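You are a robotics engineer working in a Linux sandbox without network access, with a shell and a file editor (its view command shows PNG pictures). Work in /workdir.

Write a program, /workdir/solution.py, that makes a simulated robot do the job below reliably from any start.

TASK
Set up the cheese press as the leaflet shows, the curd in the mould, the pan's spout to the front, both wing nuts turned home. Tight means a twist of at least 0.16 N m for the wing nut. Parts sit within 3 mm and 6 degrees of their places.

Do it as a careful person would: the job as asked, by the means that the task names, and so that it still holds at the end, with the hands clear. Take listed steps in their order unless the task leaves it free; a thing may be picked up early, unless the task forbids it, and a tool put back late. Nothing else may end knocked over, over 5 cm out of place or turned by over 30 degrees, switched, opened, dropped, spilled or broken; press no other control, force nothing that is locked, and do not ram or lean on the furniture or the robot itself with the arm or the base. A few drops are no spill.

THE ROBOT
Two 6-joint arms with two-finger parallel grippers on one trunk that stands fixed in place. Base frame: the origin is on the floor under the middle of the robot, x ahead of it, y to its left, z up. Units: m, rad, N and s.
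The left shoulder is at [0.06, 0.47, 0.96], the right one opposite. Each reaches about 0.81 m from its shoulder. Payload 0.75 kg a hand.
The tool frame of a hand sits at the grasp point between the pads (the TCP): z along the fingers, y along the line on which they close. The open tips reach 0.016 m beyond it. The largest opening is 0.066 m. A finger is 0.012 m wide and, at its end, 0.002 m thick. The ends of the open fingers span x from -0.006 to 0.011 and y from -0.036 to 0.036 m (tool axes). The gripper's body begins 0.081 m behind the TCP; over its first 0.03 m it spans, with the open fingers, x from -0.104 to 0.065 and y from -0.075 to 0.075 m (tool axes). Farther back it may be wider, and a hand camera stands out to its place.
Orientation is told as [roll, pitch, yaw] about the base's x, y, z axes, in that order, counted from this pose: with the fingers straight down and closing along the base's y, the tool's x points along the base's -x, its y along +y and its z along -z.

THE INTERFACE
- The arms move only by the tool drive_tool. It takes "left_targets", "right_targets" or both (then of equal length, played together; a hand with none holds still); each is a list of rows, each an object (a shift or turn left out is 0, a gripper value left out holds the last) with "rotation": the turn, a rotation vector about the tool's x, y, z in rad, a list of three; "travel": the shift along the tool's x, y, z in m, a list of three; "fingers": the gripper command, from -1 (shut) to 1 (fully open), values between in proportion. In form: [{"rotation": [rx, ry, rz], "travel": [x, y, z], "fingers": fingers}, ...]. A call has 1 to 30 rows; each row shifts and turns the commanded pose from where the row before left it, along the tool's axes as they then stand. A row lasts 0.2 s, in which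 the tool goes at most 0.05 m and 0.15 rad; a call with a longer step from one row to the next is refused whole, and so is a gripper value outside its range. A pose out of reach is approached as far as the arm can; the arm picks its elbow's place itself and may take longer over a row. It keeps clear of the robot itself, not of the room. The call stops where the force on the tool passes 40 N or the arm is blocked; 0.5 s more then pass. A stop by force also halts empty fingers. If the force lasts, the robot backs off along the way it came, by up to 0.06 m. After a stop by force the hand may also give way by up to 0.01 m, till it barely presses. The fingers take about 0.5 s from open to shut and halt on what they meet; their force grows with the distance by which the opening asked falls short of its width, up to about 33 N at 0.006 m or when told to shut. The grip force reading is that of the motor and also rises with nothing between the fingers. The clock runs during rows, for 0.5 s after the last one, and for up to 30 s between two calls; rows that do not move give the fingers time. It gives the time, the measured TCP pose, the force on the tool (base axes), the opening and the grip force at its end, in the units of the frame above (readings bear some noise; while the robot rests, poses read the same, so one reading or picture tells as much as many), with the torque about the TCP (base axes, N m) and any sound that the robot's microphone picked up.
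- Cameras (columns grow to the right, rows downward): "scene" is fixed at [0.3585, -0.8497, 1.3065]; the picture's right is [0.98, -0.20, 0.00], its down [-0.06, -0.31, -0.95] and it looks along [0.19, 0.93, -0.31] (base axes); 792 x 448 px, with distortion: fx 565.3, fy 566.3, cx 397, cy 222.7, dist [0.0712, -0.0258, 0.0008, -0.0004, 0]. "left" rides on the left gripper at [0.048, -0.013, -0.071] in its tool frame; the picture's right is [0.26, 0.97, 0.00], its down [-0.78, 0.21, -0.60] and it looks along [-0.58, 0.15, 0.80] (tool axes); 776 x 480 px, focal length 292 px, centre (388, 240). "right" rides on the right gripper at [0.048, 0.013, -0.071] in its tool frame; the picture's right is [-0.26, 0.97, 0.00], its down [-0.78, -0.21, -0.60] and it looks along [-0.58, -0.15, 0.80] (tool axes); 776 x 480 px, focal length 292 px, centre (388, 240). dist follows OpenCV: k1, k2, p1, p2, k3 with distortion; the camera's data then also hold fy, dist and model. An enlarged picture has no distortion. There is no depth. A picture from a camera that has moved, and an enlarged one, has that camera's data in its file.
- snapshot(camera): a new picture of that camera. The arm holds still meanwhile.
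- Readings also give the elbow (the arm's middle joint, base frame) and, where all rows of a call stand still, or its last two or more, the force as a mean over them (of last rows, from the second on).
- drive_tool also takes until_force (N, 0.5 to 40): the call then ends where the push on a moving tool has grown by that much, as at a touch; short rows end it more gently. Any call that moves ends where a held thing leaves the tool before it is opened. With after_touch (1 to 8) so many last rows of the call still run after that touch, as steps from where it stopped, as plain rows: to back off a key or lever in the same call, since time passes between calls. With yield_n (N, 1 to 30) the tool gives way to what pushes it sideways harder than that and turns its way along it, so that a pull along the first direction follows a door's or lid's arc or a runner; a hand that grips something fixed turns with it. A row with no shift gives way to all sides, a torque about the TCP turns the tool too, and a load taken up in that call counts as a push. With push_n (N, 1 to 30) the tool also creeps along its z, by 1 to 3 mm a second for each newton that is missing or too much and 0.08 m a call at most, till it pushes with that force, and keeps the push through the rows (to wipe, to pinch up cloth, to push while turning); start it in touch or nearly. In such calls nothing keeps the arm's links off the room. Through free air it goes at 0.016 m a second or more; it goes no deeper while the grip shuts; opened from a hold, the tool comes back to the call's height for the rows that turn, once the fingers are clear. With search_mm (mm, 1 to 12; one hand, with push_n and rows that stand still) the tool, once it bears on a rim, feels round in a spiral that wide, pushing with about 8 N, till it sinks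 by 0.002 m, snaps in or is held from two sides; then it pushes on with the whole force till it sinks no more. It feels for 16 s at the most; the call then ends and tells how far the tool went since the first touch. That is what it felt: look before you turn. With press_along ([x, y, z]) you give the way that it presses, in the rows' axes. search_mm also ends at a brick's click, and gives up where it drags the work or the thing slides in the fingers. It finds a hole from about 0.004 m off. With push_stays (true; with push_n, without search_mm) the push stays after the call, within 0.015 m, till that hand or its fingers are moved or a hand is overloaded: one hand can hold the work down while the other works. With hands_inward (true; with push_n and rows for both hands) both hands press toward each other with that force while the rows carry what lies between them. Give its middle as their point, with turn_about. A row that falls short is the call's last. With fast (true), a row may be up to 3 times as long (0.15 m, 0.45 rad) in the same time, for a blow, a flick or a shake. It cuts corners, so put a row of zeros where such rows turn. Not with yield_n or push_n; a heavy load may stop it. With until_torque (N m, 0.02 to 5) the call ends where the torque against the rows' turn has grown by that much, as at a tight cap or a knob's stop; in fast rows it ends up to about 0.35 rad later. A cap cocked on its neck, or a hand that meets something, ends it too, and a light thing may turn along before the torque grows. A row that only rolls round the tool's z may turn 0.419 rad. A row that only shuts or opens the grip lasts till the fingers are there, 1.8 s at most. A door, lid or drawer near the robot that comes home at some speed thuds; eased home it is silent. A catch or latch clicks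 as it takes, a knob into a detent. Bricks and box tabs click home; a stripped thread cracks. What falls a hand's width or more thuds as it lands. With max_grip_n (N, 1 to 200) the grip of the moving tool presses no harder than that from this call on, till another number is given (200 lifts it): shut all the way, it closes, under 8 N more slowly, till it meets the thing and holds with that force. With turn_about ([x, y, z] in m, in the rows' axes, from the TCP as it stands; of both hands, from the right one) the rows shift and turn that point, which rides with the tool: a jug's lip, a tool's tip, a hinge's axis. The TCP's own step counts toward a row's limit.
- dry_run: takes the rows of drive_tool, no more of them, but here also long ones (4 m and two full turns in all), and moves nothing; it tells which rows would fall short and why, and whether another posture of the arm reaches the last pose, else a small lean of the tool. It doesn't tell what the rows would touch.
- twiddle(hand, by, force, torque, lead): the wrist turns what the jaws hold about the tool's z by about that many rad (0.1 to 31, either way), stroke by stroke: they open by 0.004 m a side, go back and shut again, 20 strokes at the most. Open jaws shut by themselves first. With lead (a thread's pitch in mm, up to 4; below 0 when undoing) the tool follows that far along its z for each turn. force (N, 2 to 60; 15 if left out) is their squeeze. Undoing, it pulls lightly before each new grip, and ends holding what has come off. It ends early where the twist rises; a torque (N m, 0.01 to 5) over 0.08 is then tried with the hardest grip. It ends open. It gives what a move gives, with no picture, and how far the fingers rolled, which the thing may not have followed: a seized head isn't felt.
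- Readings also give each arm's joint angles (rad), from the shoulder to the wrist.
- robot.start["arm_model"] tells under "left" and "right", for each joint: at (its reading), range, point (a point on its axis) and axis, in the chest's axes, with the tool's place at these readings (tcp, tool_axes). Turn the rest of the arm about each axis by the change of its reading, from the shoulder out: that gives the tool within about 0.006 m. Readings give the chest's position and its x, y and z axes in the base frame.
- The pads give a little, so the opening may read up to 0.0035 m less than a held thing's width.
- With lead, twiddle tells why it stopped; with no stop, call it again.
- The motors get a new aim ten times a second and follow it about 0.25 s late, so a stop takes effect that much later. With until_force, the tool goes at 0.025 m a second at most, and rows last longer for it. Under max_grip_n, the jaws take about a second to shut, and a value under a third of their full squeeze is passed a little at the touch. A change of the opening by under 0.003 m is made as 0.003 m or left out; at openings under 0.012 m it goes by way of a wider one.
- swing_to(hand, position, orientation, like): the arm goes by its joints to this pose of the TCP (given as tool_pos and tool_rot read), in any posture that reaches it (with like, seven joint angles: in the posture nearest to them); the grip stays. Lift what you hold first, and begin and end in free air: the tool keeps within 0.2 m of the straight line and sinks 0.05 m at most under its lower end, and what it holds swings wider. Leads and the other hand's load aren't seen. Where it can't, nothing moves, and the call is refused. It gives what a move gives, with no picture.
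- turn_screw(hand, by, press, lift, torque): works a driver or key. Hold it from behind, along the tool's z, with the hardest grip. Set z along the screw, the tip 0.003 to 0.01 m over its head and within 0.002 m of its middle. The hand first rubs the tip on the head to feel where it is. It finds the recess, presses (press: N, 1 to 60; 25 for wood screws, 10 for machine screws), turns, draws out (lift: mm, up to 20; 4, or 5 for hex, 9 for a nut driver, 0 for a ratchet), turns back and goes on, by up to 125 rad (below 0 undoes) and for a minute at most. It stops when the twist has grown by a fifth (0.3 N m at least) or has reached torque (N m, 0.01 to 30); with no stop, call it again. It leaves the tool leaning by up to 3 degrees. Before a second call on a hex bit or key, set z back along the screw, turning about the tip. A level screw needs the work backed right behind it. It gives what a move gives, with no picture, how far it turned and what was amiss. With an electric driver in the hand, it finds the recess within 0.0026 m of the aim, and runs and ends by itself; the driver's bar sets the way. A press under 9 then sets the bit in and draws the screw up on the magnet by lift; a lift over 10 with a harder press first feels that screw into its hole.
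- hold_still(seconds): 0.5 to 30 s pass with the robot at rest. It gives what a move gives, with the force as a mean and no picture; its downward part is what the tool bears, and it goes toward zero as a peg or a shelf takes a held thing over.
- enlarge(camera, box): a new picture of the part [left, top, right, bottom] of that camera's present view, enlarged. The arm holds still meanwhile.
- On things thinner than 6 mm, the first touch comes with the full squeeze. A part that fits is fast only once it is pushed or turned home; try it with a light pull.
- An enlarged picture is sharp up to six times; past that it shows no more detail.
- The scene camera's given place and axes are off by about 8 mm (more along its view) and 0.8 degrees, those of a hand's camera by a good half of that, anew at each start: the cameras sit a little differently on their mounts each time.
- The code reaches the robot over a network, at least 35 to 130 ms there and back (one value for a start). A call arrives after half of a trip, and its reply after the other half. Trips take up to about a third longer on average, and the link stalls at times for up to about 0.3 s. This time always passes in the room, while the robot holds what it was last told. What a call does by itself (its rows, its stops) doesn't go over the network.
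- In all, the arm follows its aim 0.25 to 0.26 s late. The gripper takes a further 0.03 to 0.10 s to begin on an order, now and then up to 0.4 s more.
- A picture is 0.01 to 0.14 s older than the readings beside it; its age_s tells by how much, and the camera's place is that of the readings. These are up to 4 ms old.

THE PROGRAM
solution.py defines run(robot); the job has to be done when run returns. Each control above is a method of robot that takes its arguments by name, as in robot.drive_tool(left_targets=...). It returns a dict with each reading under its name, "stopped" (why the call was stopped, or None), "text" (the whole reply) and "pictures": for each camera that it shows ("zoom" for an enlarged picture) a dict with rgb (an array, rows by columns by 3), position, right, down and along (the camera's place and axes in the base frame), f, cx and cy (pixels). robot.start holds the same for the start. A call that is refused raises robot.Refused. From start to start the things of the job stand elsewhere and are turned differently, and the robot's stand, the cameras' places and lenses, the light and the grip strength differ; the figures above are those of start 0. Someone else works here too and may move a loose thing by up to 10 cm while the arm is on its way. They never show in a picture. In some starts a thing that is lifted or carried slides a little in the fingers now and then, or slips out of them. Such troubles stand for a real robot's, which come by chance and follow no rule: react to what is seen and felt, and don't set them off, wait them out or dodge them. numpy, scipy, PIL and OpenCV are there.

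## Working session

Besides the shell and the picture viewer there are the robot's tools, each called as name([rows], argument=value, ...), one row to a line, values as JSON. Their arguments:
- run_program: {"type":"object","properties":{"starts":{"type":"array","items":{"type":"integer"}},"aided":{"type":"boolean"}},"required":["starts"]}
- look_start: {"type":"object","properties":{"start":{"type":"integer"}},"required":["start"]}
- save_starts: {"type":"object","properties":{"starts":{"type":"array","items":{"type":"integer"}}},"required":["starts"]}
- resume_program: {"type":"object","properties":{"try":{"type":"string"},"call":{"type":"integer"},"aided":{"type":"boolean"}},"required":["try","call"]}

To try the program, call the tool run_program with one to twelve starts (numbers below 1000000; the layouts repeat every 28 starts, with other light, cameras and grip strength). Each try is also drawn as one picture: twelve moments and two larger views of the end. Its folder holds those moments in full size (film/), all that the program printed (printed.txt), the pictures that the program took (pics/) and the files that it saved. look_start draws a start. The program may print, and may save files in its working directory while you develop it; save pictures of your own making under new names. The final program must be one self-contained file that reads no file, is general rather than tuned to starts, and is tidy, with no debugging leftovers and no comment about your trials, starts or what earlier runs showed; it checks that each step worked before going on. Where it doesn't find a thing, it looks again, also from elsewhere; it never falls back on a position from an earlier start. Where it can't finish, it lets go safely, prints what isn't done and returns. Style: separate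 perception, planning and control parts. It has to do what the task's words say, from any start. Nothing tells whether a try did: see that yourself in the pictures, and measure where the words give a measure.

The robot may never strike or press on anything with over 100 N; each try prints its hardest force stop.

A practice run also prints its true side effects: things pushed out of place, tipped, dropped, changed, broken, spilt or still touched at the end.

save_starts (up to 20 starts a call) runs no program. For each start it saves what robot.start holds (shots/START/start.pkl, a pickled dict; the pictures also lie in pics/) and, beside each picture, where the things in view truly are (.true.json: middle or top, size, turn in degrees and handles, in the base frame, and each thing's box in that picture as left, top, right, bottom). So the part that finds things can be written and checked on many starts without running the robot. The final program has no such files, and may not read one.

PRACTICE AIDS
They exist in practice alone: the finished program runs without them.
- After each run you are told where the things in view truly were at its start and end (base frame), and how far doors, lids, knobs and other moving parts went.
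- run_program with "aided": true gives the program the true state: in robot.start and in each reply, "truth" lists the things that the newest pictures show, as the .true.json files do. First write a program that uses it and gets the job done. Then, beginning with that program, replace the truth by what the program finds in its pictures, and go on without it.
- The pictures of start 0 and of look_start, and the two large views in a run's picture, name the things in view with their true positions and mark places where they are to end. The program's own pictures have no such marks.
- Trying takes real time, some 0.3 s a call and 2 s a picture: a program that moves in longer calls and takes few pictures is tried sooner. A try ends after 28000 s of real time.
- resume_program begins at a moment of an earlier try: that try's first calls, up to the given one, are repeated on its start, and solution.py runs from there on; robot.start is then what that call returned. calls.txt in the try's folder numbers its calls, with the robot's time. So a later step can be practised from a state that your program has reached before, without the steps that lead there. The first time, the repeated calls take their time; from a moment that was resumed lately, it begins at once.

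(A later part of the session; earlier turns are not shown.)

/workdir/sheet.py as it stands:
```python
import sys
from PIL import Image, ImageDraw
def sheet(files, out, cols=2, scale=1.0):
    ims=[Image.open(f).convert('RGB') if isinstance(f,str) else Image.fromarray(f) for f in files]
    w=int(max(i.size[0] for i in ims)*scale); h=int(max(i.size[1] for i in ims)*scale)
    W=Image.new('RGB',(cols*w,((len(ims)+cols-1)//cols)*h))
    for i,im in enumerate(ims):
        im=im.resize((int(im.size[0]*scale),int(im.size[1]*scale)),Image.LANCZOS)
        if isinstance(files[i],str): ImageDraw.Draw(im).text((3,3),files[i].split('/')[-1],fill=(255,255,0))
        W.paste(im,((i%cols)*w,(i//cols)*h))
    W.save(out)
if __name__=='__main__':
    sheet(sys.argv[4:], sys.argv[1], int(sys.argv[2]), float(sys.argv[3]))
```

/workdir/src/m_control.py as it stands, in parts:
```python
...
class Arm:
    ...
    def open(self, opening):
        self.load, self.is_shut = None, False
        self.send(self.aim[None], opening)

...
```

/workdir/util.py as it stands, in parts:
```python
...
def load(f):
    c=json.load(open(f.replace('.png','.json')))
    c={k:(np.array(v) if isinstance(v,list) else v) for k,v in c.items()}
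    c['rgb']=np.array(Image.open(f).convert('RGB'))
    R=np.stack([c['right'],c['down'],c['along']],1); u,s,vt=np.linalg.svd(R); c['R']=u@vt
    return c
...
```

View /tmp/s.jpg

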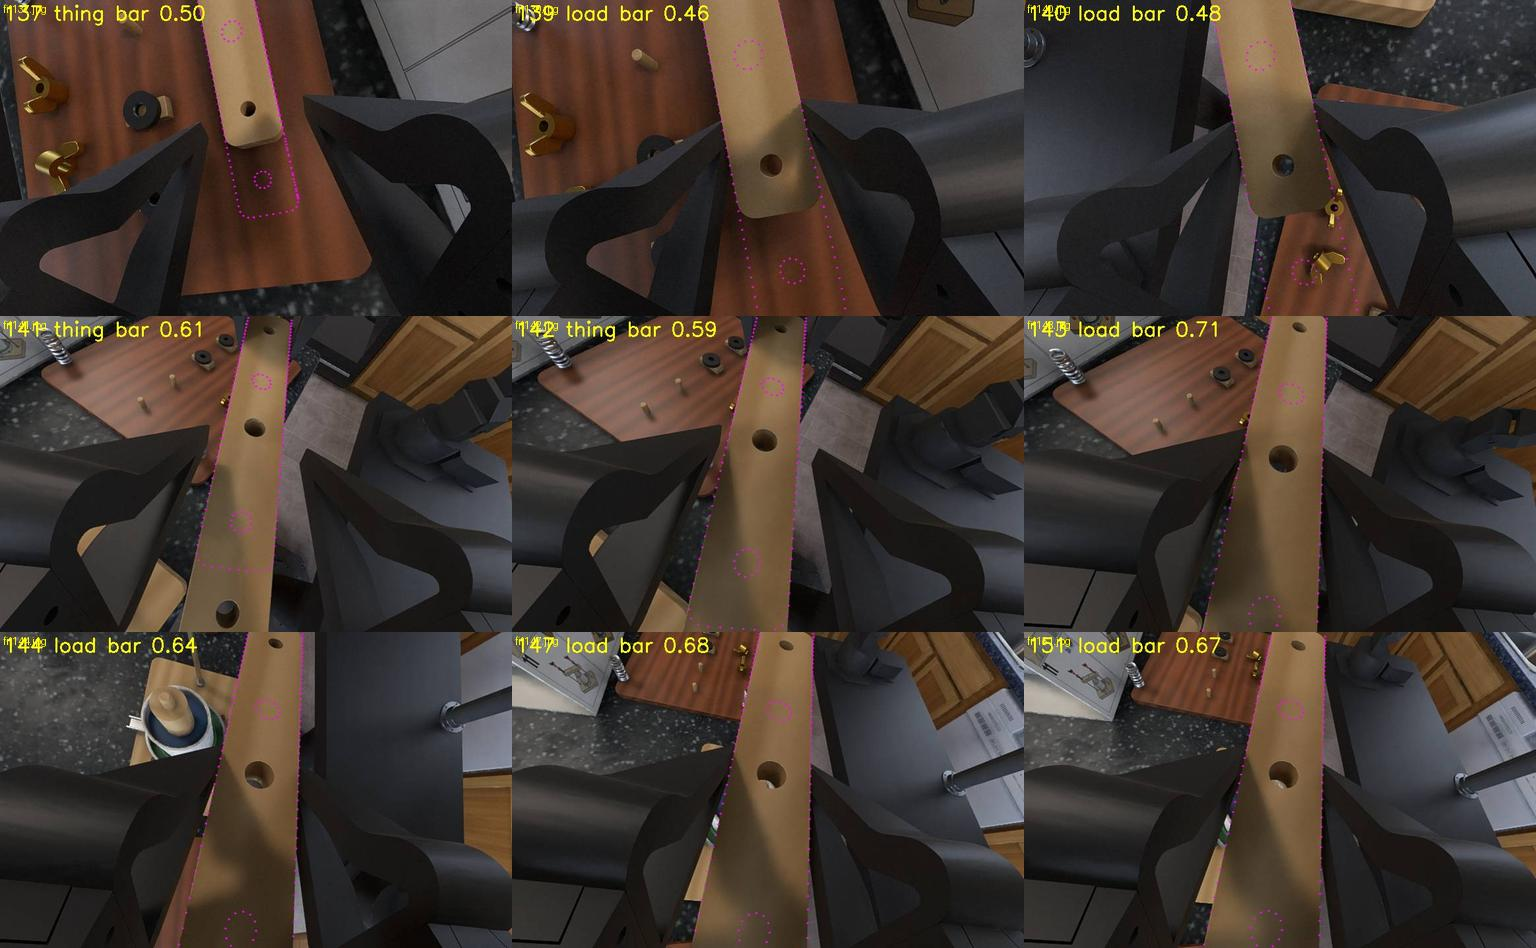

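```bash
cd /workdir; cat src/c_vision.py; cat src/b_models.py
```

```text
# ======================================================================================
# PERCEPTION
# ======================================================================================

class View:
    """A picture and the pose of the camera that took it."""

    def __init__(self, picture, pose):
        self.rgb = np.ascontiguousarray(picture["rgb"], np.uint8)
        self.focal, self.centre = picture["f"], np.array([picture["cx"], picture["cy"]]) - PIXEL_CENTRE
        self.size = np.array(self.rgb.shape[1::-1])
        self.pose = pose
        self.blockers = []

    @property
    def eye(self):
        return place_of(self.pose)

    def seen_from(self, frame):
        """The same picture with another frame for its world."""
        view = copy.copy(self)
        view.pose = invert(frame) @ self.pose
        view.blockers = [(shape, invert(frame) @ pose) for shape, pose in self.blockers]
        return view

    def behind(self, *bodies):
        view = copy.copy(self)
        view.blockers = [*self.blockers, *bodies]
        return view

    def repainted(self, rgb):
        view = copy.copy(self)
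        view.rgb = np.uint8(rgb)
        return view

    def project(self, points):
        local = carry(invert(self.pose), points)
        depth = np.maximum(local[..., 2], 1e-3)
        return local[..., :2] / depth[..., None] * self.focal + self.centre, depth

    def rays(self, pixels):
        flat = (pixels - self.centre) / self.focal
        return np.concatenate([flat, np.ones_like(flat[..., :1])], -1) @ self.pose[:3, :3].T

    def on_level(self, pixels, height):
        rays = self.rays(pixels)
        return self.eye + rays * (height - self.eye[2]) / np.minimum(rays[..., 2:], -1e-3)

    def frames(self, pixels, margin=2):
        return ((pixels >= margin) & (pixels < self.size - 1 - margin)).all(-1)

    def shows(self, points, bodies=()):
        """Which points lie in the picture with neither the fingers nor a body in front."""
        pixels, depth = self.project(points)
        shown = self.frames(pixels) & (depth > NEAREST_SHOWN)
        for shape, pose in itertools.chain(self.blockers, bodies):
            if shown.any():
                eye = carry(invert(pose), self.eye)
                rays = (points[shown] - self.eye) @ pose[:3, :3]
                shown[shown] = shape.entry(eye, rays) > 1 - 0.6 * MM / norm(rays, axis=1)
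        return shown

    @functools.lru_cache(24)
    def blurred(self, level):
        return cv2.GaussianBlur(np.uint16(self.rgb) * 256, (0, 0), 0.7 * 2 ** (level / 2))

    def colours(self, pixels, blur=1.0):
        """The colours at a table of pixels."""
        picture = self.blurred(max(0, round(2 * math.log2(blur))))
        return np.float32(cv2.remap(picture, np.float32(pixels), None, cv2.INTER_LINEAR, borderMode=cv2.BORDER_REPLICATE)) / 256


def blank_view(pose):
    """What a hand camera would frame from a pose."""
    return View({"rgb": np.zeros((*PICTURE_SIZE[::-1], 3), np.uint8), "f": FOCAL_LENGTH,
                 "cx": PICTURE_SIZE[0] / 2, "cy": PICTURE_SIZE[1] / 2}, pose)


TONES = np.float32([[0.2, 0.3, 0.1], [1.5, -1.5, 0], [0, 1.2, -1.2]]).T
PIXEL_CENTRE, NEAREST_SHOWN = 0.5, 0.04


def coil_pitch(view, pose):
    """The step from coil to coil of a spring in a picture, and the pixels to a millimetre there."""
    ends, depth = view.project(carry(pose, np.outer([0, SPRING.shape.high[2]], Z)))
    return (ends[1] - ends[0]) / 8, view.focal / depth.mean() * MM


def shows_coils(view, pose):
    pitch, scale = coil_pitch(view, pose)
    return max(8, 2.8 * scale) < norm(pitch) < 100


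def coil_outline(view, pose):
    """A copy of a view in which the stripes of a spring's coils make up a solid cylinder."""
    pitch, scale = coil_pitch(view, pose)
    blur = max(0.7, 0.15 * scale)
    grey = np.log(cv2.GaussianBlur(np.float32(view.rgb).mean(2), (0, 0), blur) + 20)
    stripes = np.float32(abs(np.dstack(np.gradient(grey)[::-1]) @ unit(pitch)) * blur)
    for operation, length in ((cv2.MORPH_CLOSE, 0.6), (cv2.MORPH_OPEN, 1.25)):
        half = np.int32(np.rint(length * pitch))
        line = cv2.line(np.zeros(2 * abs(half[::-1]) + 1, np.uint8), abs(half) - half, abs(half) + half, 1)
        stripes = cv2.morphologyEx(stripes, operation, line)
    return view.repainted(np.dstack([255 * stripes ** 2 / (stripes ** 2 + 0.01)] * 3))


def coil_rhythm(view, pose):
    """The share of the shading along a spring's near side that repeats from coil to coil."""
    eye = carry(invert(pose), view.eye)
    z, bearing = np.meshgrid(np.arange(6, 33, 0.25) * MM, np.arange(-50, 51, 10) * DEG + math.atan2(eye[1], eye[0]))
    radius = SPRING.shape.high[0]
    points = carry(pose, np.stack([radius * np.cos(bearing), radius * np.sin(bearing), z], -1))
    shown = view.shows(points.reshape(-1, 3)).reshape(*z.shape, 1)
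    shades = np.log(view.colours(view.project(points)[0]) + 20)
    shades = (shades - shades.mean(1, keepdims=True)) * shown
    waves = np.exp(2j * math.pi * np.outer([1, 2], z[0]) / COIL_PITCH)
    return (2 * abs(waves @ shades) ** 2 / shown.sum(1, keepdims=True).clip(30)).sum() / (shades ** 2 + 0.05 ** 2).sum()


# ---- Fitting a shape's edges to pictures ----------------------------------------------

@dataclass
class EdgeTrace:
    """Contrast across the expected edges of a body, sampled along their normals."""
    gain: np.ndarray
    stride: np.ndarray
    contrast: np.ndarray
    weight: np.ndarray

    SAMPLES = 9

    def peaks(self):
        """Where contrast peaks (in strides off the expected edge), and how strongly."""
        before, here, after = self.contrast[:, :-2], self.contrast[:, 1:-1], self.contrast[:, 2:]
        peak = (here > before) & (here >= after)
        offset = np.where(peak, 0.5 * (before - after) / np.minimum(before - 2 * here + after, -1e-9), 0)
        return np.arange(1 - self.SAMPLES, self.SAMPLES) + offset, peak * here ** 2 / (here ** 2 + 0.05 ** 2)


def visible_edges(view, shape, pose, others=(), step=None):
    eye = carry(invert(pose), view.eye)
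    step = step or min(shape.radius / 20, max(0.1, norm(eye - shape.centre) - shape.radius) * 12 / view.focal)
    points, directions = shape.edges(eye, step)
    points, directions = carry(pose, points), directions @ pose[:3, :3].T
    shown = view.shows(points, [(shape, pose), *others])
    return points[shown], directions[shown]


def trace_edges(view, points, directions, pivot, reach):
    pixels, depth = view.project(points)
    tangent = view.project(points + 0.1 * MM * directions)[0] - pixels
    weight = np.minimum(1, norm(tangent, axis=1) * depth / (0.1 * MM * view.focal))
    tangent = unit(tangent)
    normal = tangent[:, ::-1] * [1, -1]
    stride = max(0.7, reach * view.focal / np.median(depth) / (EdgeTrace.SAMPLES - 1))
    across = np.arange(-EdgeTrace.SAMPLES - 1, EdgeTrace.SAMPLES + 2) * stride
    table = pixels[:, None] + across[:, None] * normal[:, None]
    colours = np.array([view.colours(table + k * max(1.5, stride) * tangent[:, None], stride) for k in (-1, 0, 1)])
    left, middle, right = colours / np.exp(np.log(colours[1] + 20).mean(1, keepdims=True)) @ TONES
    mean = (left + middle + right) / 3
    contrast = norm(mean[:, 2:] - mean[:, :-2], axis=2) - 0.5 * norm(left - right, axis=2)[:, 1:-1]
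    local = np.c_[normal * view.focal, -(normal * (pixels - view.centre)).sum(1)] / depth[:, None]
    pull = local @ view.pose[:3, :3].T / stride
    gain = np.c_[pull, np.cross(points - place_of(pivot), pull)].reshape(-1, 2, 3) @ pivot[:3, :3]
    return EdgeTrace(gain.reshape(-1, 6), stride * depth / view.focal, np.maximum(contrast, 0), weight)


def trace_body(views, shape, pose, pivot, reach, others=(), step=None):
    traces = []
    for view in views:
        points, directions = visible_edges(view, shape, pose, others, step)
        if len(points) > 5:
            traces.append(vars(trace_edges(view, points, directions, pivot, reach)).values())
    return EdgeTrace(*joined(traces)) if traces else None


def matched_edges(trace, step, tolerance):
    """For each point the offset of the most likely edge, and the trust in it."""
    offsets, strength = trace.peaks()
    likelihood = strength * np.exp(-0.5 * ((offsets - (trace.gain @ step)[:, None]) / tolerance) ** 2)
    best = likelihood.argmax(1)[:, None]
    return np.take_along_axis(offsets, best, 1)[:, 0], np.take_along_axis(likelihood, best, 1)[:, 0] * trace.weight


def best_jump(trace, spread):
    """The one of many trial steps that lays the most edges on contrast."""
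    limit = np.minimum(2.5 * spread, (trace.SAMPLES - 1) / np.maximum(np.percentile(abs(trace.gain), 90, axis=0), 1e-9))
    trials = np.random.default_rng(0).uniform(-1, 1, (1200, 6)) * limit
    trials[:400] *= np.linspace(0, 1, 400)[:, None]
    keep = slice(None, None, 1 + len(trace.gain) // 600)
    worth = np.pad(trace.contrast[keep] / (trace.contrast[keep] + 0.1) * trace.weight[keep, None], ((0, 0), (1, 1)))
    column = np.clip(np.rint(trials @ trace.gain[keep].T) + trace.SAMPLES + 1, 0, worth.shape[1] - 1).astype(int)
    return trials[worth[np.arange(len(worth)), column].sum(1).argmax()]


def fit_pose(views, shape, pose, spread, reaches, pivot=None, others=()):
    """Moves a body until its edges lie on those in the pictures.

    The spread tells how far off the pose may be along and about the axes of the pivot; the reaches how
    far edges are looked for, round by round. Returns the pose and the share of edges that were found.
    """
    pivot = shift(carry(pose, shape.centre)) if pivot is None else pivot
    spread, held = np.maximum(spread, 1e-6), invert(pivot) @ pose
    total, support = np.zeros(6), 0.0
    coiled = [view for view in views if shape is SPRING.shape and shows_coils(view, pose)]
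    views = [*[coil_outline(view, pose) for view in coiled], *views]
    for number, reach in enumerate(reaches):
        moved = pivot @ nudge(total)
        trace = trace_body(views, shape, moved @ held, moved, reach, others)
        if trace is None:
            return pose, 0.0
        step = best_jump(trace, spread) if number == 0 else np.zeros(6)
        for tolerance in (2.5, 2.0, 1.5, 1.2, 1.0):
            offset, trust = matched_edges(trace, step, tolerance)
            weighted = trace.gain.T * trust * min(60 / len(trust), 0.4)
            step = np.linalg.solve(weighted @ trace.gain + np.diag(spread ** -2), weighted @ offset - total / spread ** 2)
        total = difference(pivot, moved @ nudge(step))
        support = matched_edges(trace, step, 1.2)[1].sum() / trace.weight.sum()
    fitted = pivot @ nudge(total) @ held
    if coiled:
        support = 0.7 * support + np.mean([coil_rhythm(view, fitted) for view in coiled])
    return fitted @ turn(Z, -difference(pose, fitted)[5] * shape.is_round), support


def seek_pose(views, shape, pose, spread, reaches, pivot=None, others=()):
    """Like fit_pose; where that finds few edges, it is tried again from guesses round the first."""
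    best = fit_pose(views, shape, pose, spread, reaches, pivot, others)
    if best[1] < 0.5 and reaches[0] > 5 * MM:
        pivot = shift(carry(pose, shape.centre)) if pivot is None else pivot
        for step in np.random.default_rng(0).choice([-1.5, 0, 1.5], (8, 6)) * spread:
            guess = pivot @ nudge(step) @ invert(pivot)
            other = fit_pose(views, shape, guess @ pose, spread, reaches, guess @ pivot, others)
            best = other if other[1] > best[1] + 0.04 else best
    return best


# ---- The hand, in the tool frame --------------------------------------------------------

FULL_OPENING = 0.066
PICTURE_SIZE, FOCAL_LENGTH = np.array([776, 480]), 292.0
CAMERA_MOUNT = {"left": nudge(np.array([0.04806, -0.01282, -0.07036, -0.54401, -0.4187, 1.26392])),
                "right": nudge(np.array([0.04806, 0.01274, -0.07101, -0.44755, -0.5824, 1.75929]))}
FINGER_TIP = np.array([3.9, 0, 16.1]) * MM

# A finger's corners as (x, distance out from the jaw, z).
FINGER_BLADE = ([(x, out, 16.1) for x in (-1.1, 8.9) for out in (0, 2)]
                + [(x, out, -40) for x in (-21.3, 19.6) for out in (5.6, 26.2)])
FINGER_ROOT = [(x, out, z) for x, z in ((-21, -38), (19, -38), (-28, -62), (31, -52), (22, -84), (-26, -84))
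               for out in (5, 33)]
FINGER_EDGES = np.array([[(8.59, 2.05, 16.1), (18.04, 21.88, -30)], [(8.9, 0, 16.1), (17.53, 5.05, -30)],
                         [(-1.12, 0, 16.06), (-21.27, 5.52, -40)], [(8.9, 0, 16.1), (-1.12, 0, 16.06)],
                         [(2.35, 1.88, -1.25), (7.74, 5.05, -30)], [(2.35, 1.88, -1.25), (-11.16, 5.52, -40)]])
HAND_BODY = [box((-30, 28), (-75, 75), (-110, -81)), box((-105, -45), (-23, 23), (-132, -81)),
             box((42, 65), (-26, 26), (-100, -72)), box((-45, 30), (-30, 30), (-200, -110))]
FOREARM_BODY = Shape(box((-40, 40), (-45, 45), (-40, 330)))
HAND_CORNERS = np.concatenate([solid.corners for solid in HAND_BODY])


def both_fingers(corners, opening):
    return [(np.array(corners) + [0, opening / MM / 2, 0]) * [1, side, 1] for side in (1, -1)]


@functools.lru_cache(64)
def fingers_shape(opening):
    return Shape(*[Hull(corners) for piece in (FINGER_BLADE, FINGER_ROOT) for corners in both_fingers(piece, opening)])


def hand_shape(opening):
    return Shape(*fingers_shape(opening).solids, *HAND_BODY)


class FingerEdges:
    """The sharp edges of the open fingers, which the hand's camera always sees."""
    centre, radius, is_round = np.array([0, 0, -0.01]), 0.04, False

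    def __init__(self, opening):
        self.lines = np.concatenate(both_fingers(FINGER_EDGES, opening)) * MM

    def edges(self, _eye, step):
        return along_lines(self.lines[:, 0], self.lines[:, 1], step)

    @staticmethod
    def entry(_eye, rays):
        return np.full(len(rays), np.inf)


# ---- The parts; each stands on the origin of its frame ----------------------------------

ROD_X, ROD_TOP, BAR_TOP, COIL_PITCH = 0.095, 0.235, 0.1715, 0.00535
WING = [(8, 2.7), (17.9, 8.1), (23, 18.3), (22.5, 21.1), (18.8, 24.2), (15.5, 23.9), (8, 15)]

PLINTH, PLINTH_ROOM = slab(240, 160, 2, 28, 12), Shape(slab(280, 200, -10, 60, 30))
PLINTH_RIM = along_lines(*PLINTH.ends[(PLINTH.ends[..., 2] < 3 * MM).all(1)].swapaxes(0, 1), 8 * MM)[0] + 5 * MM * Z
RODS = [Lathe([(0, 0), (7.2, 0), (7.2, 6.5), (3.8, 6.5), (3.8, 206), (3, 207), (0, 207)], (x, 0, 28)) for x in (-95, 95)]
PEGS = [Lathe([(0, 0), (3.5, 0), (3.5, 7), (1.5, 9.5), (0, 9.5)], (x, y, 28)) for x in (-45.7, 45.7) for y in (-45.7, 45.7)]
RESTS = Shape(*[box((-18, 18), (y - 8, y + 8), (10, 18)) for y in (-20, -85)])
STAKES = Shape(*[Lathe([(0, 0), (3.5, 0), (3.5, 16), (0, 16)], (0, y, 10)) for y in (50, 110)])
UPRIGHT, ON_ITS_SIDE, UPSIDE_DOWN = turn(X, np.array([0, 90, 180]) * DEG)


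@dataclass(eq=False)
class Kind:
    """A kind of thing. Its shape repeats after a turn by the period (0: round), and if reversible, upside down."""
    name: str
    material: str
    shape: Shape
    period: float = 0.0
    reversible: bool = False
    rests: tuple = (UPRIGHT,)


BASE = Kind("base", "wood", Shape(PLINTH, *RODS, *PEGS), math.pi)
PAN = Kind("pan", "pale", Shape(
    Lathe([(0, 0), (60, 0), (60, 18), (57.4, 18), (56.4, 17), (56.4, 3.5), (0, 3.5)]),
    box((-9, -7), (-88, -59), (1.5, 14.4)), box((7, 9), (-88, -59), (1.5, 14.4)), box((-7, 7), (-88, -59), (1.5, 4))),
    2 * math.pi)
GRID = Kind("grid", "green", Shape(
    Lathe([(0, 0), (55.6, 0), (55.6, 5), (45.1, 5), (45.1, 11), (42.8, 11), (40.8, 8.8), (40.8, 5), (0, 5)]),
    box((49, 53), (-10, 10), (5, 34))), 2 * math.pi)
MOULD = Kind("mould", "pale", Shape(Lathe([(36.4, 0), (40.1, 0), (40.1, 75), (37.7, 75), (36.4, 74)])),
             rests=(UPRIGHT, ON_ITS_SIDE))
CURD = Kind("curd", "curd", Shape(Lathe([(0, 0), (29, 0), (32, 4), (32, 51), (28, 55), (0, 55)])), reversible=True,
            rests=(UPRIGHT, ON_ITS_SIDE))
FOLLOWER = Kind("follower", "blue", Shape(Lathe([(0, 0), (35.8, 0), (35.8, 10), (9, 10), (9, 26), (7, 28), (0, 28)])))
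PUSHER = Kind("pusher", "wood", Shape(
    Lathe([(11, 0), (18, 0), (18, 50), (6, 50), (6, 62), (4, 64), (0, 64), (0, 21), (9.7, 21), (9.7, 1.5)])),
    rests=(UPRIGHT, ON_ITS_SIDE))
BAR = Kind("bar", "wood", Shape(slab(232, 36, 0, 20, 6), holes=[(5, -95, 0, 20), (5, 95, 0, 20), (6.5, 0, 0, 20)]),
           math.pi, reversible=True)
SPRING = Kind("spring", "coil", Shape(Lathe([(6.3, 0.4), (8.7, 0.4), (8.7, 39.6), (6.3, 39.6)])), reversible=True,
              rests=(UPRIGHT, ON_ITS_SIDE))
WASHER = Kind("washer", "dark", Shape(Lathe([(5.3, 0), (14, 0), (14, 5), (5.3, 5), (4.55, 4.2), (4.55, 0.8)])), reversible=True)
NUT = Kind("nut", "brass", Shape(Lathe([(4.3, 0), (10, 0), (10, 14), (4.3, 14), (3.7, 13.4), (3.7, 0.6)]),
                                 *[Hull([(side * x, y, z) for x, z in WING for y in (-2, 2)]) for side in (-1, 1)]),
           math.pi, rests=(UPRIGHT, ON_ITS_SIDE))
BOARD = Kind("board", "board", Shape(slab(270, 320, 0, 10, 15)), math.pi)


def squeezed_curd(jaws, opening):
    """The curd's shape between jaws that close along a direction."""
    points = CURD.shape.skin(8 * MM)
    return Shape(Hull((points - np.outer(points @ jaws, jaws) * (1 - opening / 2 / CURD.shape.high[0])) / MM))
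```

```bash
cd /workdir; cat tr.py; cat dev.py | sed -n 1,140p; cat exp/harness.txt | head -150
```

```text
"""tr.py RUN a b names...: truth of things relative to the base (mm) at picture calls"""
import sys,pickle,numpy as np,re
np.set_printoptions(precision=1,suppress=True,linewidth=200)
lg=pickle.load(open('/workdir/runs/%s/log.pkl'%sys.argv[1],'rb')); a,b=map(int,sys.argv[2:4]); names=sys.argv[4:]
first=int(re.match(r'#(\d+)',open('/workdir/runs/%s/log.txt'%sys.argv[1]).readline())[1]); first=first-2 if first>8 else 0
base=None; prev=None
for e in lg:
    T=e.get('truth') or []
    base=next((t for t in T if t['name']=='press base'),base)
    if a<=e['n']+first<=b and T and base:
        o=''
        for n in names:
            for t in T:
                if n in t['name'] and 'board' not in t['name']:
                    d=(np.array(t['centre'][:2])-base['centre'][:2])*1e3
                    if np.linalg.norm(d)<150: o+=' %s(%.0f %.0f z%.0f t%d y%.0f)'%(n,*d,(t['foot_top_z'][0]-base['foot_top_z'][0])*1e3,t.get('tilt',0),(t['yaw']-base['yaw']+180)%360-180)
        if o and o!=prev: print(e['n']+first,'base(%.0f %.0f)'%tuple(np.array(base['centre'][:2])*1e3),o)
        prev=o or prev
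import json, glob, pickle, os, sys, time
from PIL import Image
for _f in sorted(glob.glob('/workdir/src/[a-z]_*.py')): exec(compile(open(_f).read(), _f, 'exec'))
np.set_printoptions(precision=2,suppress=True,linewidth=200)
from sheet import sheet
def picture(f):
    c=json.load(open(f.replace('.png','.json')))
    c={k:(np.array(v) if isinstance(v,list) else v) for k,v in c.items()}
    c['rgb']=np.array(Image.open(f).convert('RGB')); return c
def rawpose(c):
    T=shift(c['position']); u,s,vt=np.linalg.svd(np.stack([c['right'],c['down'],c['along']],1)); T[:3,:3]=u@vt; return T
def draw(view,bodies,scale=1,crop=None,step=None,col=(255,0,255),others=()):
    im=cv2.resize(view.rgb,None,fx=scale,fy=scale,interpolation=cv2.INTER_CUBIC)
    for i,(s,T) in enumerate(bodies):
        P,_=visible_edges(view,s,T,[b for j,b in enumerate(bodies) if j!=i]+list(others),step or s.radius/30)
        for u in (view.project(P)[0]+.5)*scale-.5: cv2.circle(im,(int(u[0]*16),int(u[1]*16)),12,col,-1,cv2.LINE_AA,4)
    if crop is not None:
        x0,y0,x1,y1=(np.array(crop)*scale).astype(int); im=im[max(0,y0):y1,max(0,x0):x1]
    return im
def measure(make,par,views,poses,spread,reaches=(2,1,.6,.4,.4,.4),fixed=(),sig=3.0,tool_fit=True):
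    """fit shape parameters (mm) and one pose per view"""
    par=dict(par); names=[k for k in par if k not in fixed]; poses=[p.copy() for p in poses]; p0=dict(par); tot=np.zeros((len(views),6))
    for reach in reaches:
        rows=[];nv=len(views)
        for i,v in enumerate(views):
            s=(make(i,**par)); T=poses[i]; eye=carry(invert(T),v.eye); step=s.radius/50
            P,D=s.edges(eye,step); Pw=carry(T,P); m=v.shows(Pw,[(s,T)]); piv=shift(carry(T,s.centre))
            tr=trace_edges(v,Pw[m],D[m]@T[:3,:3].T,piv,reach*MM)
            G=np.zeros((m.sum(),len(names)+6*nv)); G[:,len(names)+6*i:len(names)+6*i+6]=tr.gain
            for j,k in enumerate(names):
                for e in (1e-3,-1e-3,1e-4):
                    P2=make(i,**{**par,k:par[k]+e}).edges(eye,step)[0]
                    if P2.shape==P.shape and abs(P2-P).max()<1e-4: G[:,j]=(((P2-P)[m]@T[:3,:3].T)*tr.gain[:,:3]).sum(1)/e; break
                else: print('no jac',k)
            tr.gain=G; rows.append(vars(tr).values())
        tr=EdgeTrace(*joined(rows)); sp=np.r_[[sig]*len(names),np.tile(spread,nv)]; st=np.zeros(len(sp))
        cur=np.r_[[par[k]-p0[k] for k in names],tot.ravel()]
        for tol in (3,2.5,2,1.5,1.2):
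            o,t=matched_edges(tr,st,tol); W=tr.gain.T*t*.3
            H=W@tr.gain+np.diag(sp**-2.); st=np.linalg.solve(H,W@o-cur/sp**2)
        for j,k in enumerate(names): par[k]+=st[j]
        for i in range(nv):
            piv=shift(carry(poses[i],make(i,**par).centre)); d=st[len(names)+6*i:][:6]; tot[i]+=d; poses[i]=piv@nudge(d)@invert(piv)@poses[i]
    sd=np.sqrt(np.diag(np.linalg.inv(H)))
    print(' '.join(f'{k}={par[k]:.2f}({sd[j]:.2f})' for j,k in enumerate(names)),'support %.2f'%t.mean())
    return par,poses
class FakeRobot:
    def __init__(s,start): s.start=pickle.load(open(f'/workdir/shots/{start%28}/start.pkl','rb'))
def truth_of(start): return json.load(open(f'/workdir/shots/{start%28}/pics/000_scene.true.json'))['things']
def load_survey(run,n=16,cal=True):
    start=int(run.split('start')[-1]); rb=FakeRobot(start); arms={s:Arm(rb,s) for s in ('right','left')}
    fs=[f for f in sorted(glob.glob(f'/workdir/runs/{run}/pics/*.png')) if not f.split('/')[-1].startswith('000') and f[:-4].endswith(('left','right'))][:n]
    shots=[Shot(picture(f),arms[f[:-4].split('_')[-1]]) for f in fs]
    cf=f'/workdir/runs/{run}/cal.pkl'; h=None
    if cal:
        if not os.path.exists(cf):
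            for a in arms.values(): calibrate_camera(a,[s for s in shots if s.arm is a])
            for s in shots: s.calibrate()
            h=calibrate_joints(list(arms.values()),shots)[0]
            pickle.dump((h,{k:(a.offsets,a.mount) for k,a in arms.items()}),open(cf,'wb'))
        h,c=pickle.load(open(cf,'rb'))
        for k,a in arms.items(): a.offsets,a.mount=c[k]
        for s in shots: s.calibrate()
    return arms,shots,h
def true_pose(t,height=None):
    """pose with origin at the foot, for upright things"""
    return shift([*t['centre'][:2],t['foot_top_z'][0]])@turn(Z,t['yaw']*DEG)
def measure_shared(make,par,groups,spread,reaches=(2,1,.6,.4,.4,.4),fixed=(),sig=3.0,jit=(3e-4,3e-4,3e-4,1e-3,1e-3,1e-3)):
    """groups: [(views,pose)]; one pose for each group"""
    par=dict(par); names=[k for k in par if k not in fixed]; poses=[g[1].copy() for g in groups]; p0=dict(par); nv=len(groups); tot=np.zeros((nv,6))
    for reach in reaches:
        rows=[]; s=make(**par); step=s.radius/40
        for i,(views,_) in enumerate(groups):
          for v in views:
            T=poses[i]; eye=carry(invert(T),v.eye)
            P,D=s.edges(eye,step); Pw=carry(T,P); m=v.shows(Pw,[(s,T)]); piv=shift(carry(T,s.centre))
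            if m.sum()<10: continue
            tr=trace_edges(v,Pw[m],D[m]@T[:3,:3].T,piv,reach*MM)
            G=np.zeros((m.sum(),len(names)+6*nv)); G[:,len(names)+6*i:len(names)+6*i+6]=tr.gain
            for j,k in enumerate(names):
                for e in (1e-3,-1e-3,1e-4):
                    P2=make(**{**par,k:par[k]+e}).edges(eye,step)[0]
                    if P2.shape==P.shape and abs(P2-P).max()<1e-4: G[:,j]=(((P2-P)[m]@T[:3,:3].T)*tr.gain[:,:3]).sum(1)/e; break
            tr.gain=G; rows.append(vars(tr).values())
        tr=EdgeTrace(*joined(rows)); sp=np.r_[[sig]*len(names),np.tile(spread,nv)]; st=np.zeros(len(sp))
        cur=np.r_[[par[k]-p0[k] for k in names],tot.ravel()]
        for tol in (3,2.5,2,1.5,1.2):
            o,t=matched_edges(tr,st,tol); W=tr.gain.T*t*.3
            H=W@tr.gain+np.diag(sp**-2.); st=np.linalg.solve(H,W@o-cur/sp**2)
        for j,k in enumerate(names): par[k]+=st[j]
        for i in range(nv):
            piv=shift(carry(poses[i],s.centre)); d=st[len(names)+6*i:][:6]; tot[i]+=d; poses[i]=piv@nudge(d)@invert(piv)@poses[i]
    sd=np.sqrt(np.diag(np.linalg.inv(H)))
    print(' '.join(f'{k}={par[k]:.2f}({sd[j]:.2f})' for j,k in enumerate(names)),'support %.2f'%t.mean())
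    return par,poses
KIND={'press base':'base','drip pan':'pan','draining grid':'grid','cheese mould':'mould','wrapped curd':'curd','follower disc':'follower','pusher block':'pusher','pressure bar':'bar','press spring':'spring','spring washer':'washer','wing nut':'nut','press parts board':'board','dairy board':'board'}
def survey_run(s): return ('010' if s<6 else '013' if s<17 else '019')+'_start%d'%s
def all_truth(s):
    T={}
    for c in ('scene','left','right'):
        f=f'/workdir/shots/{s%28}/pics/000_{c}.true.json'
        if os.path.exists(f):
            for t in json.load(open(f))['things']:
                if t['name'] in KIND: T[(t['name'],tuple(t['centre']))]=t
    return list(T.values())
KINDS={k.name:k for k in (BASE,PAN,GRID,MOULD,CURD,FOLLOWER,PUSHER,BAR,SPRING,WASHER,NUT,BOARD)}
SHAPES={n:k.shape for n,k in KINDS.items()}

def load_world(s):
    h,things,fx,bd,fr,sd=pickle.load(open('/workdir/old/w%d.pkl'%s,'rb')); W=World(h); W.things=[Thing(KINDS[n],T) for n,T in things]
    W.fixtures=[(RESTS,fx),(STAKES,fx)]; W.backdrop=bd; W.front=fr; W.side=sd; W.chart=Chart(*WORKPLACE,Survey.CELL); return W
class Replay:
    """state of a run at a call: arms at the logged readings, world of the last checkpoint"""
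    def __init__(s,run,call):
        s.run=run; s.log=pickle.load(open(f"/workdir/runs/{run}/log.pkl","rb")); start=int(run.split('start')[-1])
        n=max(k for k in (int(f.split('_')[-1][:-4]) for f in glob.glob(f'/workdir/runs/{run}/state_*.pkl')) if k<=call)
        d=pickle.load(open(f'/workdir/runs/{run}/state_{n}.pkl','rb')); rb=FakeRobot(start); s.arms=[Arm(rb,k) for k in ('right','left')]
        for a,(o,m) in zip(s.arms,d['cal']): a.offsets,a.mount=o,m
        W=s.world=World(d['h']); W.things=[Thing(KINDS[n],T) for n,T in d['things']]; W.fixtures=[(RESTS,d['fx']),(STAKES,d['fx'])]; W.front,W.side=d['front'],d['side']
        W.chart=Chart(*WORKPLACE,Survey.CELL); sh=W.chart.spots.shape[:2]; f=np.unpackbits(d['bd'])[:sh[0]*sh[1]].reshape(sh)
        W.backdrop=(distance_transform_edt(1-f)-distance_transform_edt(f))*W.chart.cell; W.seated={STEPS[i]:W.things[j] for i,j in d['seated']}
        first=int(open(f'/workdir/runs/{run}/log.txt').readline()[1:].split()[0]); s.first=first-2 if first>8 else 0
        s.at(call)
    def at(s,call):
        for e in s.log:
            if e['n']+s.first<=call and 'left_tool_pos' in e:
                for a in s.arms: a.note(e)
    def shot(s,call):
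        s.at(call); calls=[e for e in s.log if e['name'] in ('enlarge','snapshot')]
        fs=sorted((f for f in glob.glob(f'/workdir/runs/{s.run}/pics/*.png') if not f.split('/')[-1].startswith('000')),key=lambda f:int(f.split('/')[-1].split('_')[0]))[-len(calls):]
        i=next(i for i,e in enumerate(calls) if e['n']+s.first==call); e=calls[i]
        sh=Shot(picture(fs[i]),s.arms[e['kw']['camera']=='left']); sh.truth=e.get('truth'); sh.file=fs[i]; return sh

# ---- dev harness ----
import base64 as _b64, zlib as _zl, sys as _sys, os as _os
KINDS = {k.name: k for k in (BASE, PAN, GRID, MOULD, CURD, FOLLOWER, PUSHER, BAR, SPRING, WASHER, NUT, BOARD)}
TRUE_NAME = {'base': 'press base', 'pan': 'drip pan', 'grid': 'draining grid', 'mould': 'cheese mould', 'curd': 'wrapped curd', 'follower': 'follower disc', 'pusher': 'pusher block', 'bar': 'pressure bar', 'spring': 'press spring', 'washer': 'spring washer', 'nut': 'wing nut'}
class D: robot = None; first = 0; n = 0; depth = 0; t0 = _tm.time(); worker = None; draw = True
def L(*a):
    with open('log.txt', 'a') as f: print('#%d t%.0f r%.0f' % (D.first + len(D.robot.log), D.robot.last.get('time_s', 0), _tm.time() - D.t0), ' ' * D.depth, *a, file=f)
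def pack(w):
    W = w.world
    return dict(cal=[(a.offsets, a.mount) for a in w.arms], h=W.height, things=[(t.kind.name, t.pose) for t in W.things], fx=W.fixtures[0][1], front=W.front, side=W.side,
                bd=np.packbits(W.backdrop < 0), seated=[(STEPS.index(s), W.things.index(t)) for s, t in W.seated.items()])
def unpack(w, d):
    for a, (o, m) in zip(w.arms, d['cal']): a.offsets, a.mount = o, m
    W = w.world = World(d['h']); W.things = [Thing(KINDS[n], T) for n, T in d['things']]; W.fixtures = [(RESTS, d['fx']), (STAKES, d['fx'])]; W.front, W.side = d['front'], d['side']
    W.chart = Chart(*WORKPLACE, Survey.CELL); sh = W.chart.spots.shape[:2]; f = np.unpackbits(d['bd'])[:sh[0] * sh[1]].reshape(sh)
    W.backdrop = (distance_transform_edt(1 - f) - distance_transform_edt(f)) * W.chart.cell
    W.seated = {STEPS[i]: W.things[j] for i, j in d['seated']}
def checkpoint(tag):
    w = D.worker
    if w.world is None or w.world.backdrop is None or any(a.load for a in w.arms): return
    n = D.first + max([0] + [e['n'] for e in D.robot.log if e['name'] in ('drive_tool', 'swing_to')])
    _pk.dump(pack(w), open('state_%d.pkl' % n, 'wb')); L('checkpoint', n, tag)
def _name(shape): return next((k.name for k in KINDS.values() if k.shape is shape), 'press' if isinstance(shape, Shape) else 'fingers')
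_fit0, _seek0 = fit_pose, seek_pose
def fit_pose(*a, **k): return _logged(_fit0, *a, **k)
def seek_pose(*a, **k): return _logged(_seek0, *a, **k)
def _logged(_fit, views, shape, pose, spread, reaches, pivot=None, others=()):
    new, support = _fit(views, shape, pose, spread, reaches, pivot, others)
    caller = _sys._getframe(2).f_code.co_name
    if caller == 'seek_pose': return new, support
    if caller not in ('measure_afresh', 'calibrate_camera'):
        D.n += 1; c = place_of(pivot) if pivot is not None and caller != 'measure_load' else carry(pose, shape.centre)
        L('fit%d' % D.n, caller[8:], _name(shape), 'v%d sup %.2f' % (len(views), support), 'd', (carry(new @ invert(pose), c) - c) * 1e3, (pose[:3, :3] @ difference(pose, new)[3:] / DEG).round(1))
        if D.draw:
            v = views[-1]; im = v.rgb[..., ::-1].copy()
            for u in v.project(visible_edges(v, shape, new, others, None)[0])[0]: cv2.circle(im, (int(u[0] * 16), int(u[1] * 16)), 16, (255, 0, 255), -1, cv2.LINE_AA, 4)
            cv2.putText(im, '%d %s %s %.2f' % (D.n, caller[8:], _name(shape), support), (5, 30), 0, 1, (0, 255, 255), 2)
            cv2.imwrite('fit%03d.jpg' % D.n, im, [cv2.IMWRITE_JPEG_QUALITY, 70])
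    return new, support
def _say(x):
    if isinstance(x, Thing): return '%s%s t%d' % (x.kind.name, (x.centre * 1e3).round(), slant(x.pose) / DEG)
    if isinstance(x, Step): return 'step%d:%s' % (STEPS.index(x), x.kind.name)
    if isinstance(x, Arm): return x.side
    if isinstance(x, Insertion): return '%s %s off %s' % (x.arm.side, x.part.kind.name, (x.off_by(0).mean(0) * 1e3).round(1))
    if isinstance(x, Pull): return '<%s rod %d %s>' % (x.arm.side, x.rod * 1e3, (x.travel[:2] * 1e3).round())
    if isinstance(x, Kind): return x.name
    if isinstance(x, Visit):
        T = x.spot.pose @ x.grip.tool
        return '<%s lean %d az %d at %s c%.1f%s>' % (x.arm.side, math.copysign(180 - slant(T) / DEG, -T[2, 0]), heading(T, 1) / DEG - 90, (place_of(x.spot.pose) * 1e3).round(), x.cost, ' FINAL' if x.spot.final else ' AIR' if x.spot.giver else '')
    if isinstance(x, (list, tuple)) and len(x) < 7: return '[' + ' '.join(map(_say, x)) + ']'
    if isinstance(x, np.ndarray): return '%s y%.0f' % ((place_of(x) * 1e3).round(), heading(x) / DEG) if x.shape == (4, 4) else str(x) if x.size < 7 else ''
    return '%.3g' % x if isinstance(x, (float, int)) else ''
def _traced(f, mark=False):
    def g(*a, **k):
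        if mark: checkpoint(f.__name__ + ' ' + ' '.join(map(_say, a)))
        planning = f.__name__.startswith('plan') or f.__name__ == 'lettering'
        if not planning: L(f.__name__, *map(_say, a))
        D.depth += 1; t = _tm.time()
        try: r = f(*a, **k)
        except Trouble as e: L('!!', f.__name__, type(e).__name__, e); raise
        except Exception: L('!! CRASH', _tb.format_exc()); raise
        finally: D.depth -= 1
        if planning: L(f.__name__, '->', _say(r), '%.0fs' % (_tm.time() - t))
        return r
    return g
for _n in TRACE_METHODS:
    if hasattr(Worker, _n): setattr(Worker, _n, _traced(getattr(Worker, _n), _n in MARKS))
for _n in 'run check_seat'.split(): setattr(Insertion, _n, _traced(getattr(Insertion, _n)))
for _n in 'plan_transfer plan_workplace plan_pull plan_strokes lettering'.split(): globals()[_n] = _traced(globals()[_n])
for _n in 'run_down tighten reach'.split(): setattr(Turning, _n, _traced(getattr(Turning, _n)))
_stroke, _tswing = Turning.stroke, Turning.swing
def _tsw(s, *a, **k):
    try: _tswing(s, *a, **k)
    finally:
        if 'until_torque' in k: D.note = 'w%.1f Mz %.2f %s %s' % (s.strokes.arm.opening * 1e3, s.strokes.arm.moment[2], (D.robot.last.get('stopped') or '')[10:62].replace(' hand): the', ''), D.robot.last.get('sound') or '')
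def _st(s, *a):
    kind = 'WING' if s.by_wings() else 'hub'; r = _stroke(s, *a)
    t = min(truth(NUT), key=lambda t: norm(np.array(t['centre']) - s.nut.centre), default=None); b = truth(BASE)
    L('STROKE', kind, a[-1], '%.0f/%.0f h%.1f y%.0f' % (r[0] / DEG, r[1] / DEG, s.height * 1e3, heading(s.nut.pose) / DEG), t and b and 'TRUE z%.0f y%.0f b%.0f' % ((t['foot_top_z'][0] - b[0]['foot_top_z'][0]) * 1e3, t['yaw'], b[0]['yaw']), D.note)
    return r
Turning.stroke, Turning.swing = _st, _tsw
_settle = Arm.settle
def _s(a, tool, *r):
    n = len(D.robot.log); _settle(a, tool, *r); L('settle', len(D.robot.log) - n, (place_of(a.tool) - place_of(tool)) * 1e3)
Arm.settle = _s
def tpart(thing):
    t = min(truth(thing.kind), key=lambda t: norm(np.array(t['centre']) - thing.centre), default=None); b = truth(BASE)
    if b: D.base = b[0]
    b = getattr(D, 'base', None)
    if not t or not b: return ''
    d = (np.array(t['centre']) - b['centre']) * [1, 1, 0]; x = turn(Z, b['yaw'] * DEG)[:3, 0]
    if thing.kind in (SPRING, WASHER, NUT): d -= x * ROD_X * np.sign(d @ x)
    return 'TRUE (%.0f %.0f) z%.0f t%s y%.0f' % (d[0] * 1e3, d[1] * 1e3, (t['foot_top_z'][0] - b['foot_top_z'][0]) * 1e3, t.get('tilt'), wrap(t['yaw'] - b['yaw'], 180))
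_line = Insertion.line_up
def _l(s, aside): _line(s, aside); L('HOVER', (s.off_by(0).mean(0)[:2] * 1e3).round(1), tpart(s.part))
Insertion.line_up = _l
_feel = Arm.feel_down
def _f(a):
    t, p = D.robot.last['time_s'], place_of(a.tool); _feel(a); L('FEEL %.0fs' % (D.robot.last['time_s'] - t), ((place_of(a.tool) - p) * 1e3).round(1))
Arm.feel_down = _f
_shut = Arm.shut
def _h(a, *r, **k): _shut(a, *r, **k); L('shut -> %.1f' % (a.opening * 1e3), 'F', a.force)
Arm.shut = _h
_winit = Worker.__init__
def _wi(w, robot): _winit(w, robot); D.worker = w
Worker.__init__ = _wi
def truth(kind): return [t for t in getattr(D.robot, 'truth_now', []) if t['name'] == TRUE_NAME[kind.name]]
_final_run = globals().get('run')
def run(robot):
    D.robot = robot = Tap(robot)
    try:
        states = _pk.loads(_zl.decompress(_b64.b64decode(STATES)))
        if 'resume' in states:
            e = robot.start; _, D.first, st = min(states['resume'], key=lambda s: norm(s[0] - np.r_[e['left_tool_pos'], e['right_tool_pos'], e['time_s'] / 1000]))
            w = Worker(robot); unpack(w, st)
            for a in w.arms: a.swing(a.q)
            main(w)
        elif states:
            s = min(states, key=lambda k: norm(np.array(k) - robot.start['pictures']['scene']['position']))
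            w = Worker(robot); unpack(w, states[s])
            for a in w.arms:
                a.swing(np.r_[a.q[0], a.q[1] - 0.3, a.q[2:4], 1.9, a.q[5]]); a.go([PARKED * a.mirror])
            main(w)
        else: _final_run(robot)
    except Exception:
        print(''.join(_tb.format_exc().splitlines(True)[-8:])); L(_tb.format_exc())
    L('end'); robot.save()
```

```bash
cd /workdir; cat > t84.py <<'E'
import pickle,sys,numpy as np
lg=pickle.load(open('/workdir/runs/%s/log.pkl'%sys.argv[1],'rb')); prev={}
for e in lg:
    for t in e.get('truth') or []:
        if t['name'] in ('pressure bar','press base','drip pan','draining grid','cheese mould','wrapped curd','follower disc','pusher block'):
            c=np.array(t['centre'])
            if t['name'] not in prev or np.linalg.norm(c-prev[t['name']])>0.02:
                if e['n']<int(sys.argv[2]) and (len(sys.argv)<4 or sys.argv[3] in t['name']): print(e['n'],t['name'],c,t['yaw'],t.get('tilt'))
                prev[t['name']]=c
E
python3 t84.py 033_start19 560 bar; cat t82.py; grep -n "bar" runs/033_start19/log.txt | head -12 | cut -c1-200
```

```text
1 pressure bar [ 0.64  -0.252  0.935] -96.0 0
527 pressure bar [ 0.639 -0.198  0.935] -96.0 0
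536 pressure bar [ 0.639 -0.199  0.96 ] -96.0 0
538 pressure bar [ 0.398 -0.081  1.067] -70.0 1
553 pressure bar [ 0.395 -0.081  1.093] -70.0 1
555 pressure bar [0.412 0.22  1.178] -100.0 20
557 pressure bar [0.408 0.311 1.177] -100.0 2
559 pressure bar [0.487 0.172 1.171] -100.0 2
import os; os.environ['OMP_NUM_THREADS']='1'; os.environ['OPENBLAS_NUM_THREADS']='1'
exec(open('dev.py').read()); cv2.setNumThreads(1)
import resource
for run in sys.argv[1:]:
    run=run if 'start' in run else survey_run(int(run))
    t0=time.time(); s=int(run.split('start')[1]); w=Worker(FakeRobot(s)); TT=all_truth(s)
    fs=[f for f in sorted(glob.glob(f'/workdir/runs/{run}/pics/*.png')) if not f.split('/')[-1].startswith('000') and f[:-4].endswith(('left','right'))][:16]
    n=[0]
    def lr():
        n[0]+=1
        if n[0]>1: raise Trouble('second look round')
        return [Shot(picture(f),w.arms[f[:-4].endswith('left')]) for f in fs]
    def la(*a): print('  (close look)',end=''); raise NoWay('')
    w.look_round=lr; w.look_at=la
    for a in w.arms: a.swing=lambda q: None
    try: w.get_to_know()
    except Trouble as e: print('TROUBLE',e)
    bad=[t.kind.name for t in w.world.things if not any(KIND[u['name']]==t.kind.name and norm(t.centre[:2]-u['centre'][:2])<.02 for u in TT)]
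    print(run,len(w.world.things),'unmatched',bad,'front %.3f'%w.world.front,'%.0fs peak %d MB'%(time.time()-t0,resource.getrusage(0).ru_maxrss/1024),flush=True)
280:#524 t1004 r2238  checkpoint 523 fit  step6:bar
281:#524 t1004 r2238  fit  step6:bar
283:#524 t1004 r2239   take  bar[ 645. -247.  935.] t0 <right lean -39 az -96 at [ 645. -247.  925.] c1.9>
284:#528 t1016 r2255    fit137 thing bar v1 sup 0.50 d [-5.1   9.55 -0.38] [ 0.5 -0.3  0.2]
285:#530 t1019 r2259    fit138 thing bar v1 sup 0.44 d [-0.23 -0.6  -0.34] [-0.4 -1.  -0. ]
288:#537 t1028 r2276    fit139 load bar v1 sup 0.46 d [ 0.36 -0.28  0.63] [-0.   0.1 -0.1]
291:#539 t1034 r2286    fit140 load bar v1 sup 0.48 d [-0.36  0.07 -0.37] [-0.1  0.   0. ]
292:#539 t1034 r2286    take  bar[ 418. -120. 1067.] t0 <left lean -59 az -250 at [ 418. -120. 1055.] c0.2 AIR>
293:#542 t1041 r2298     fit141 thing bar v1 sup 0.61 d [-3.05  5.66 -0.02] [-0.5 -0.5  0.2]
294:#544 t1043 r2303     fit142 thing bar v1 sup 0.59 d [-0.22  0.06  0.06] [-0.1 -0.   0.1]
297:#554 t1060 r2335     fit143 load bar v1 sup 0.71 d [ 0.59 -0.22 -0.47] [-0.   0.1 -0.3]
299:#554 t1060 r2335   run left bar off [ -73.1 -251.1   17.8]
```

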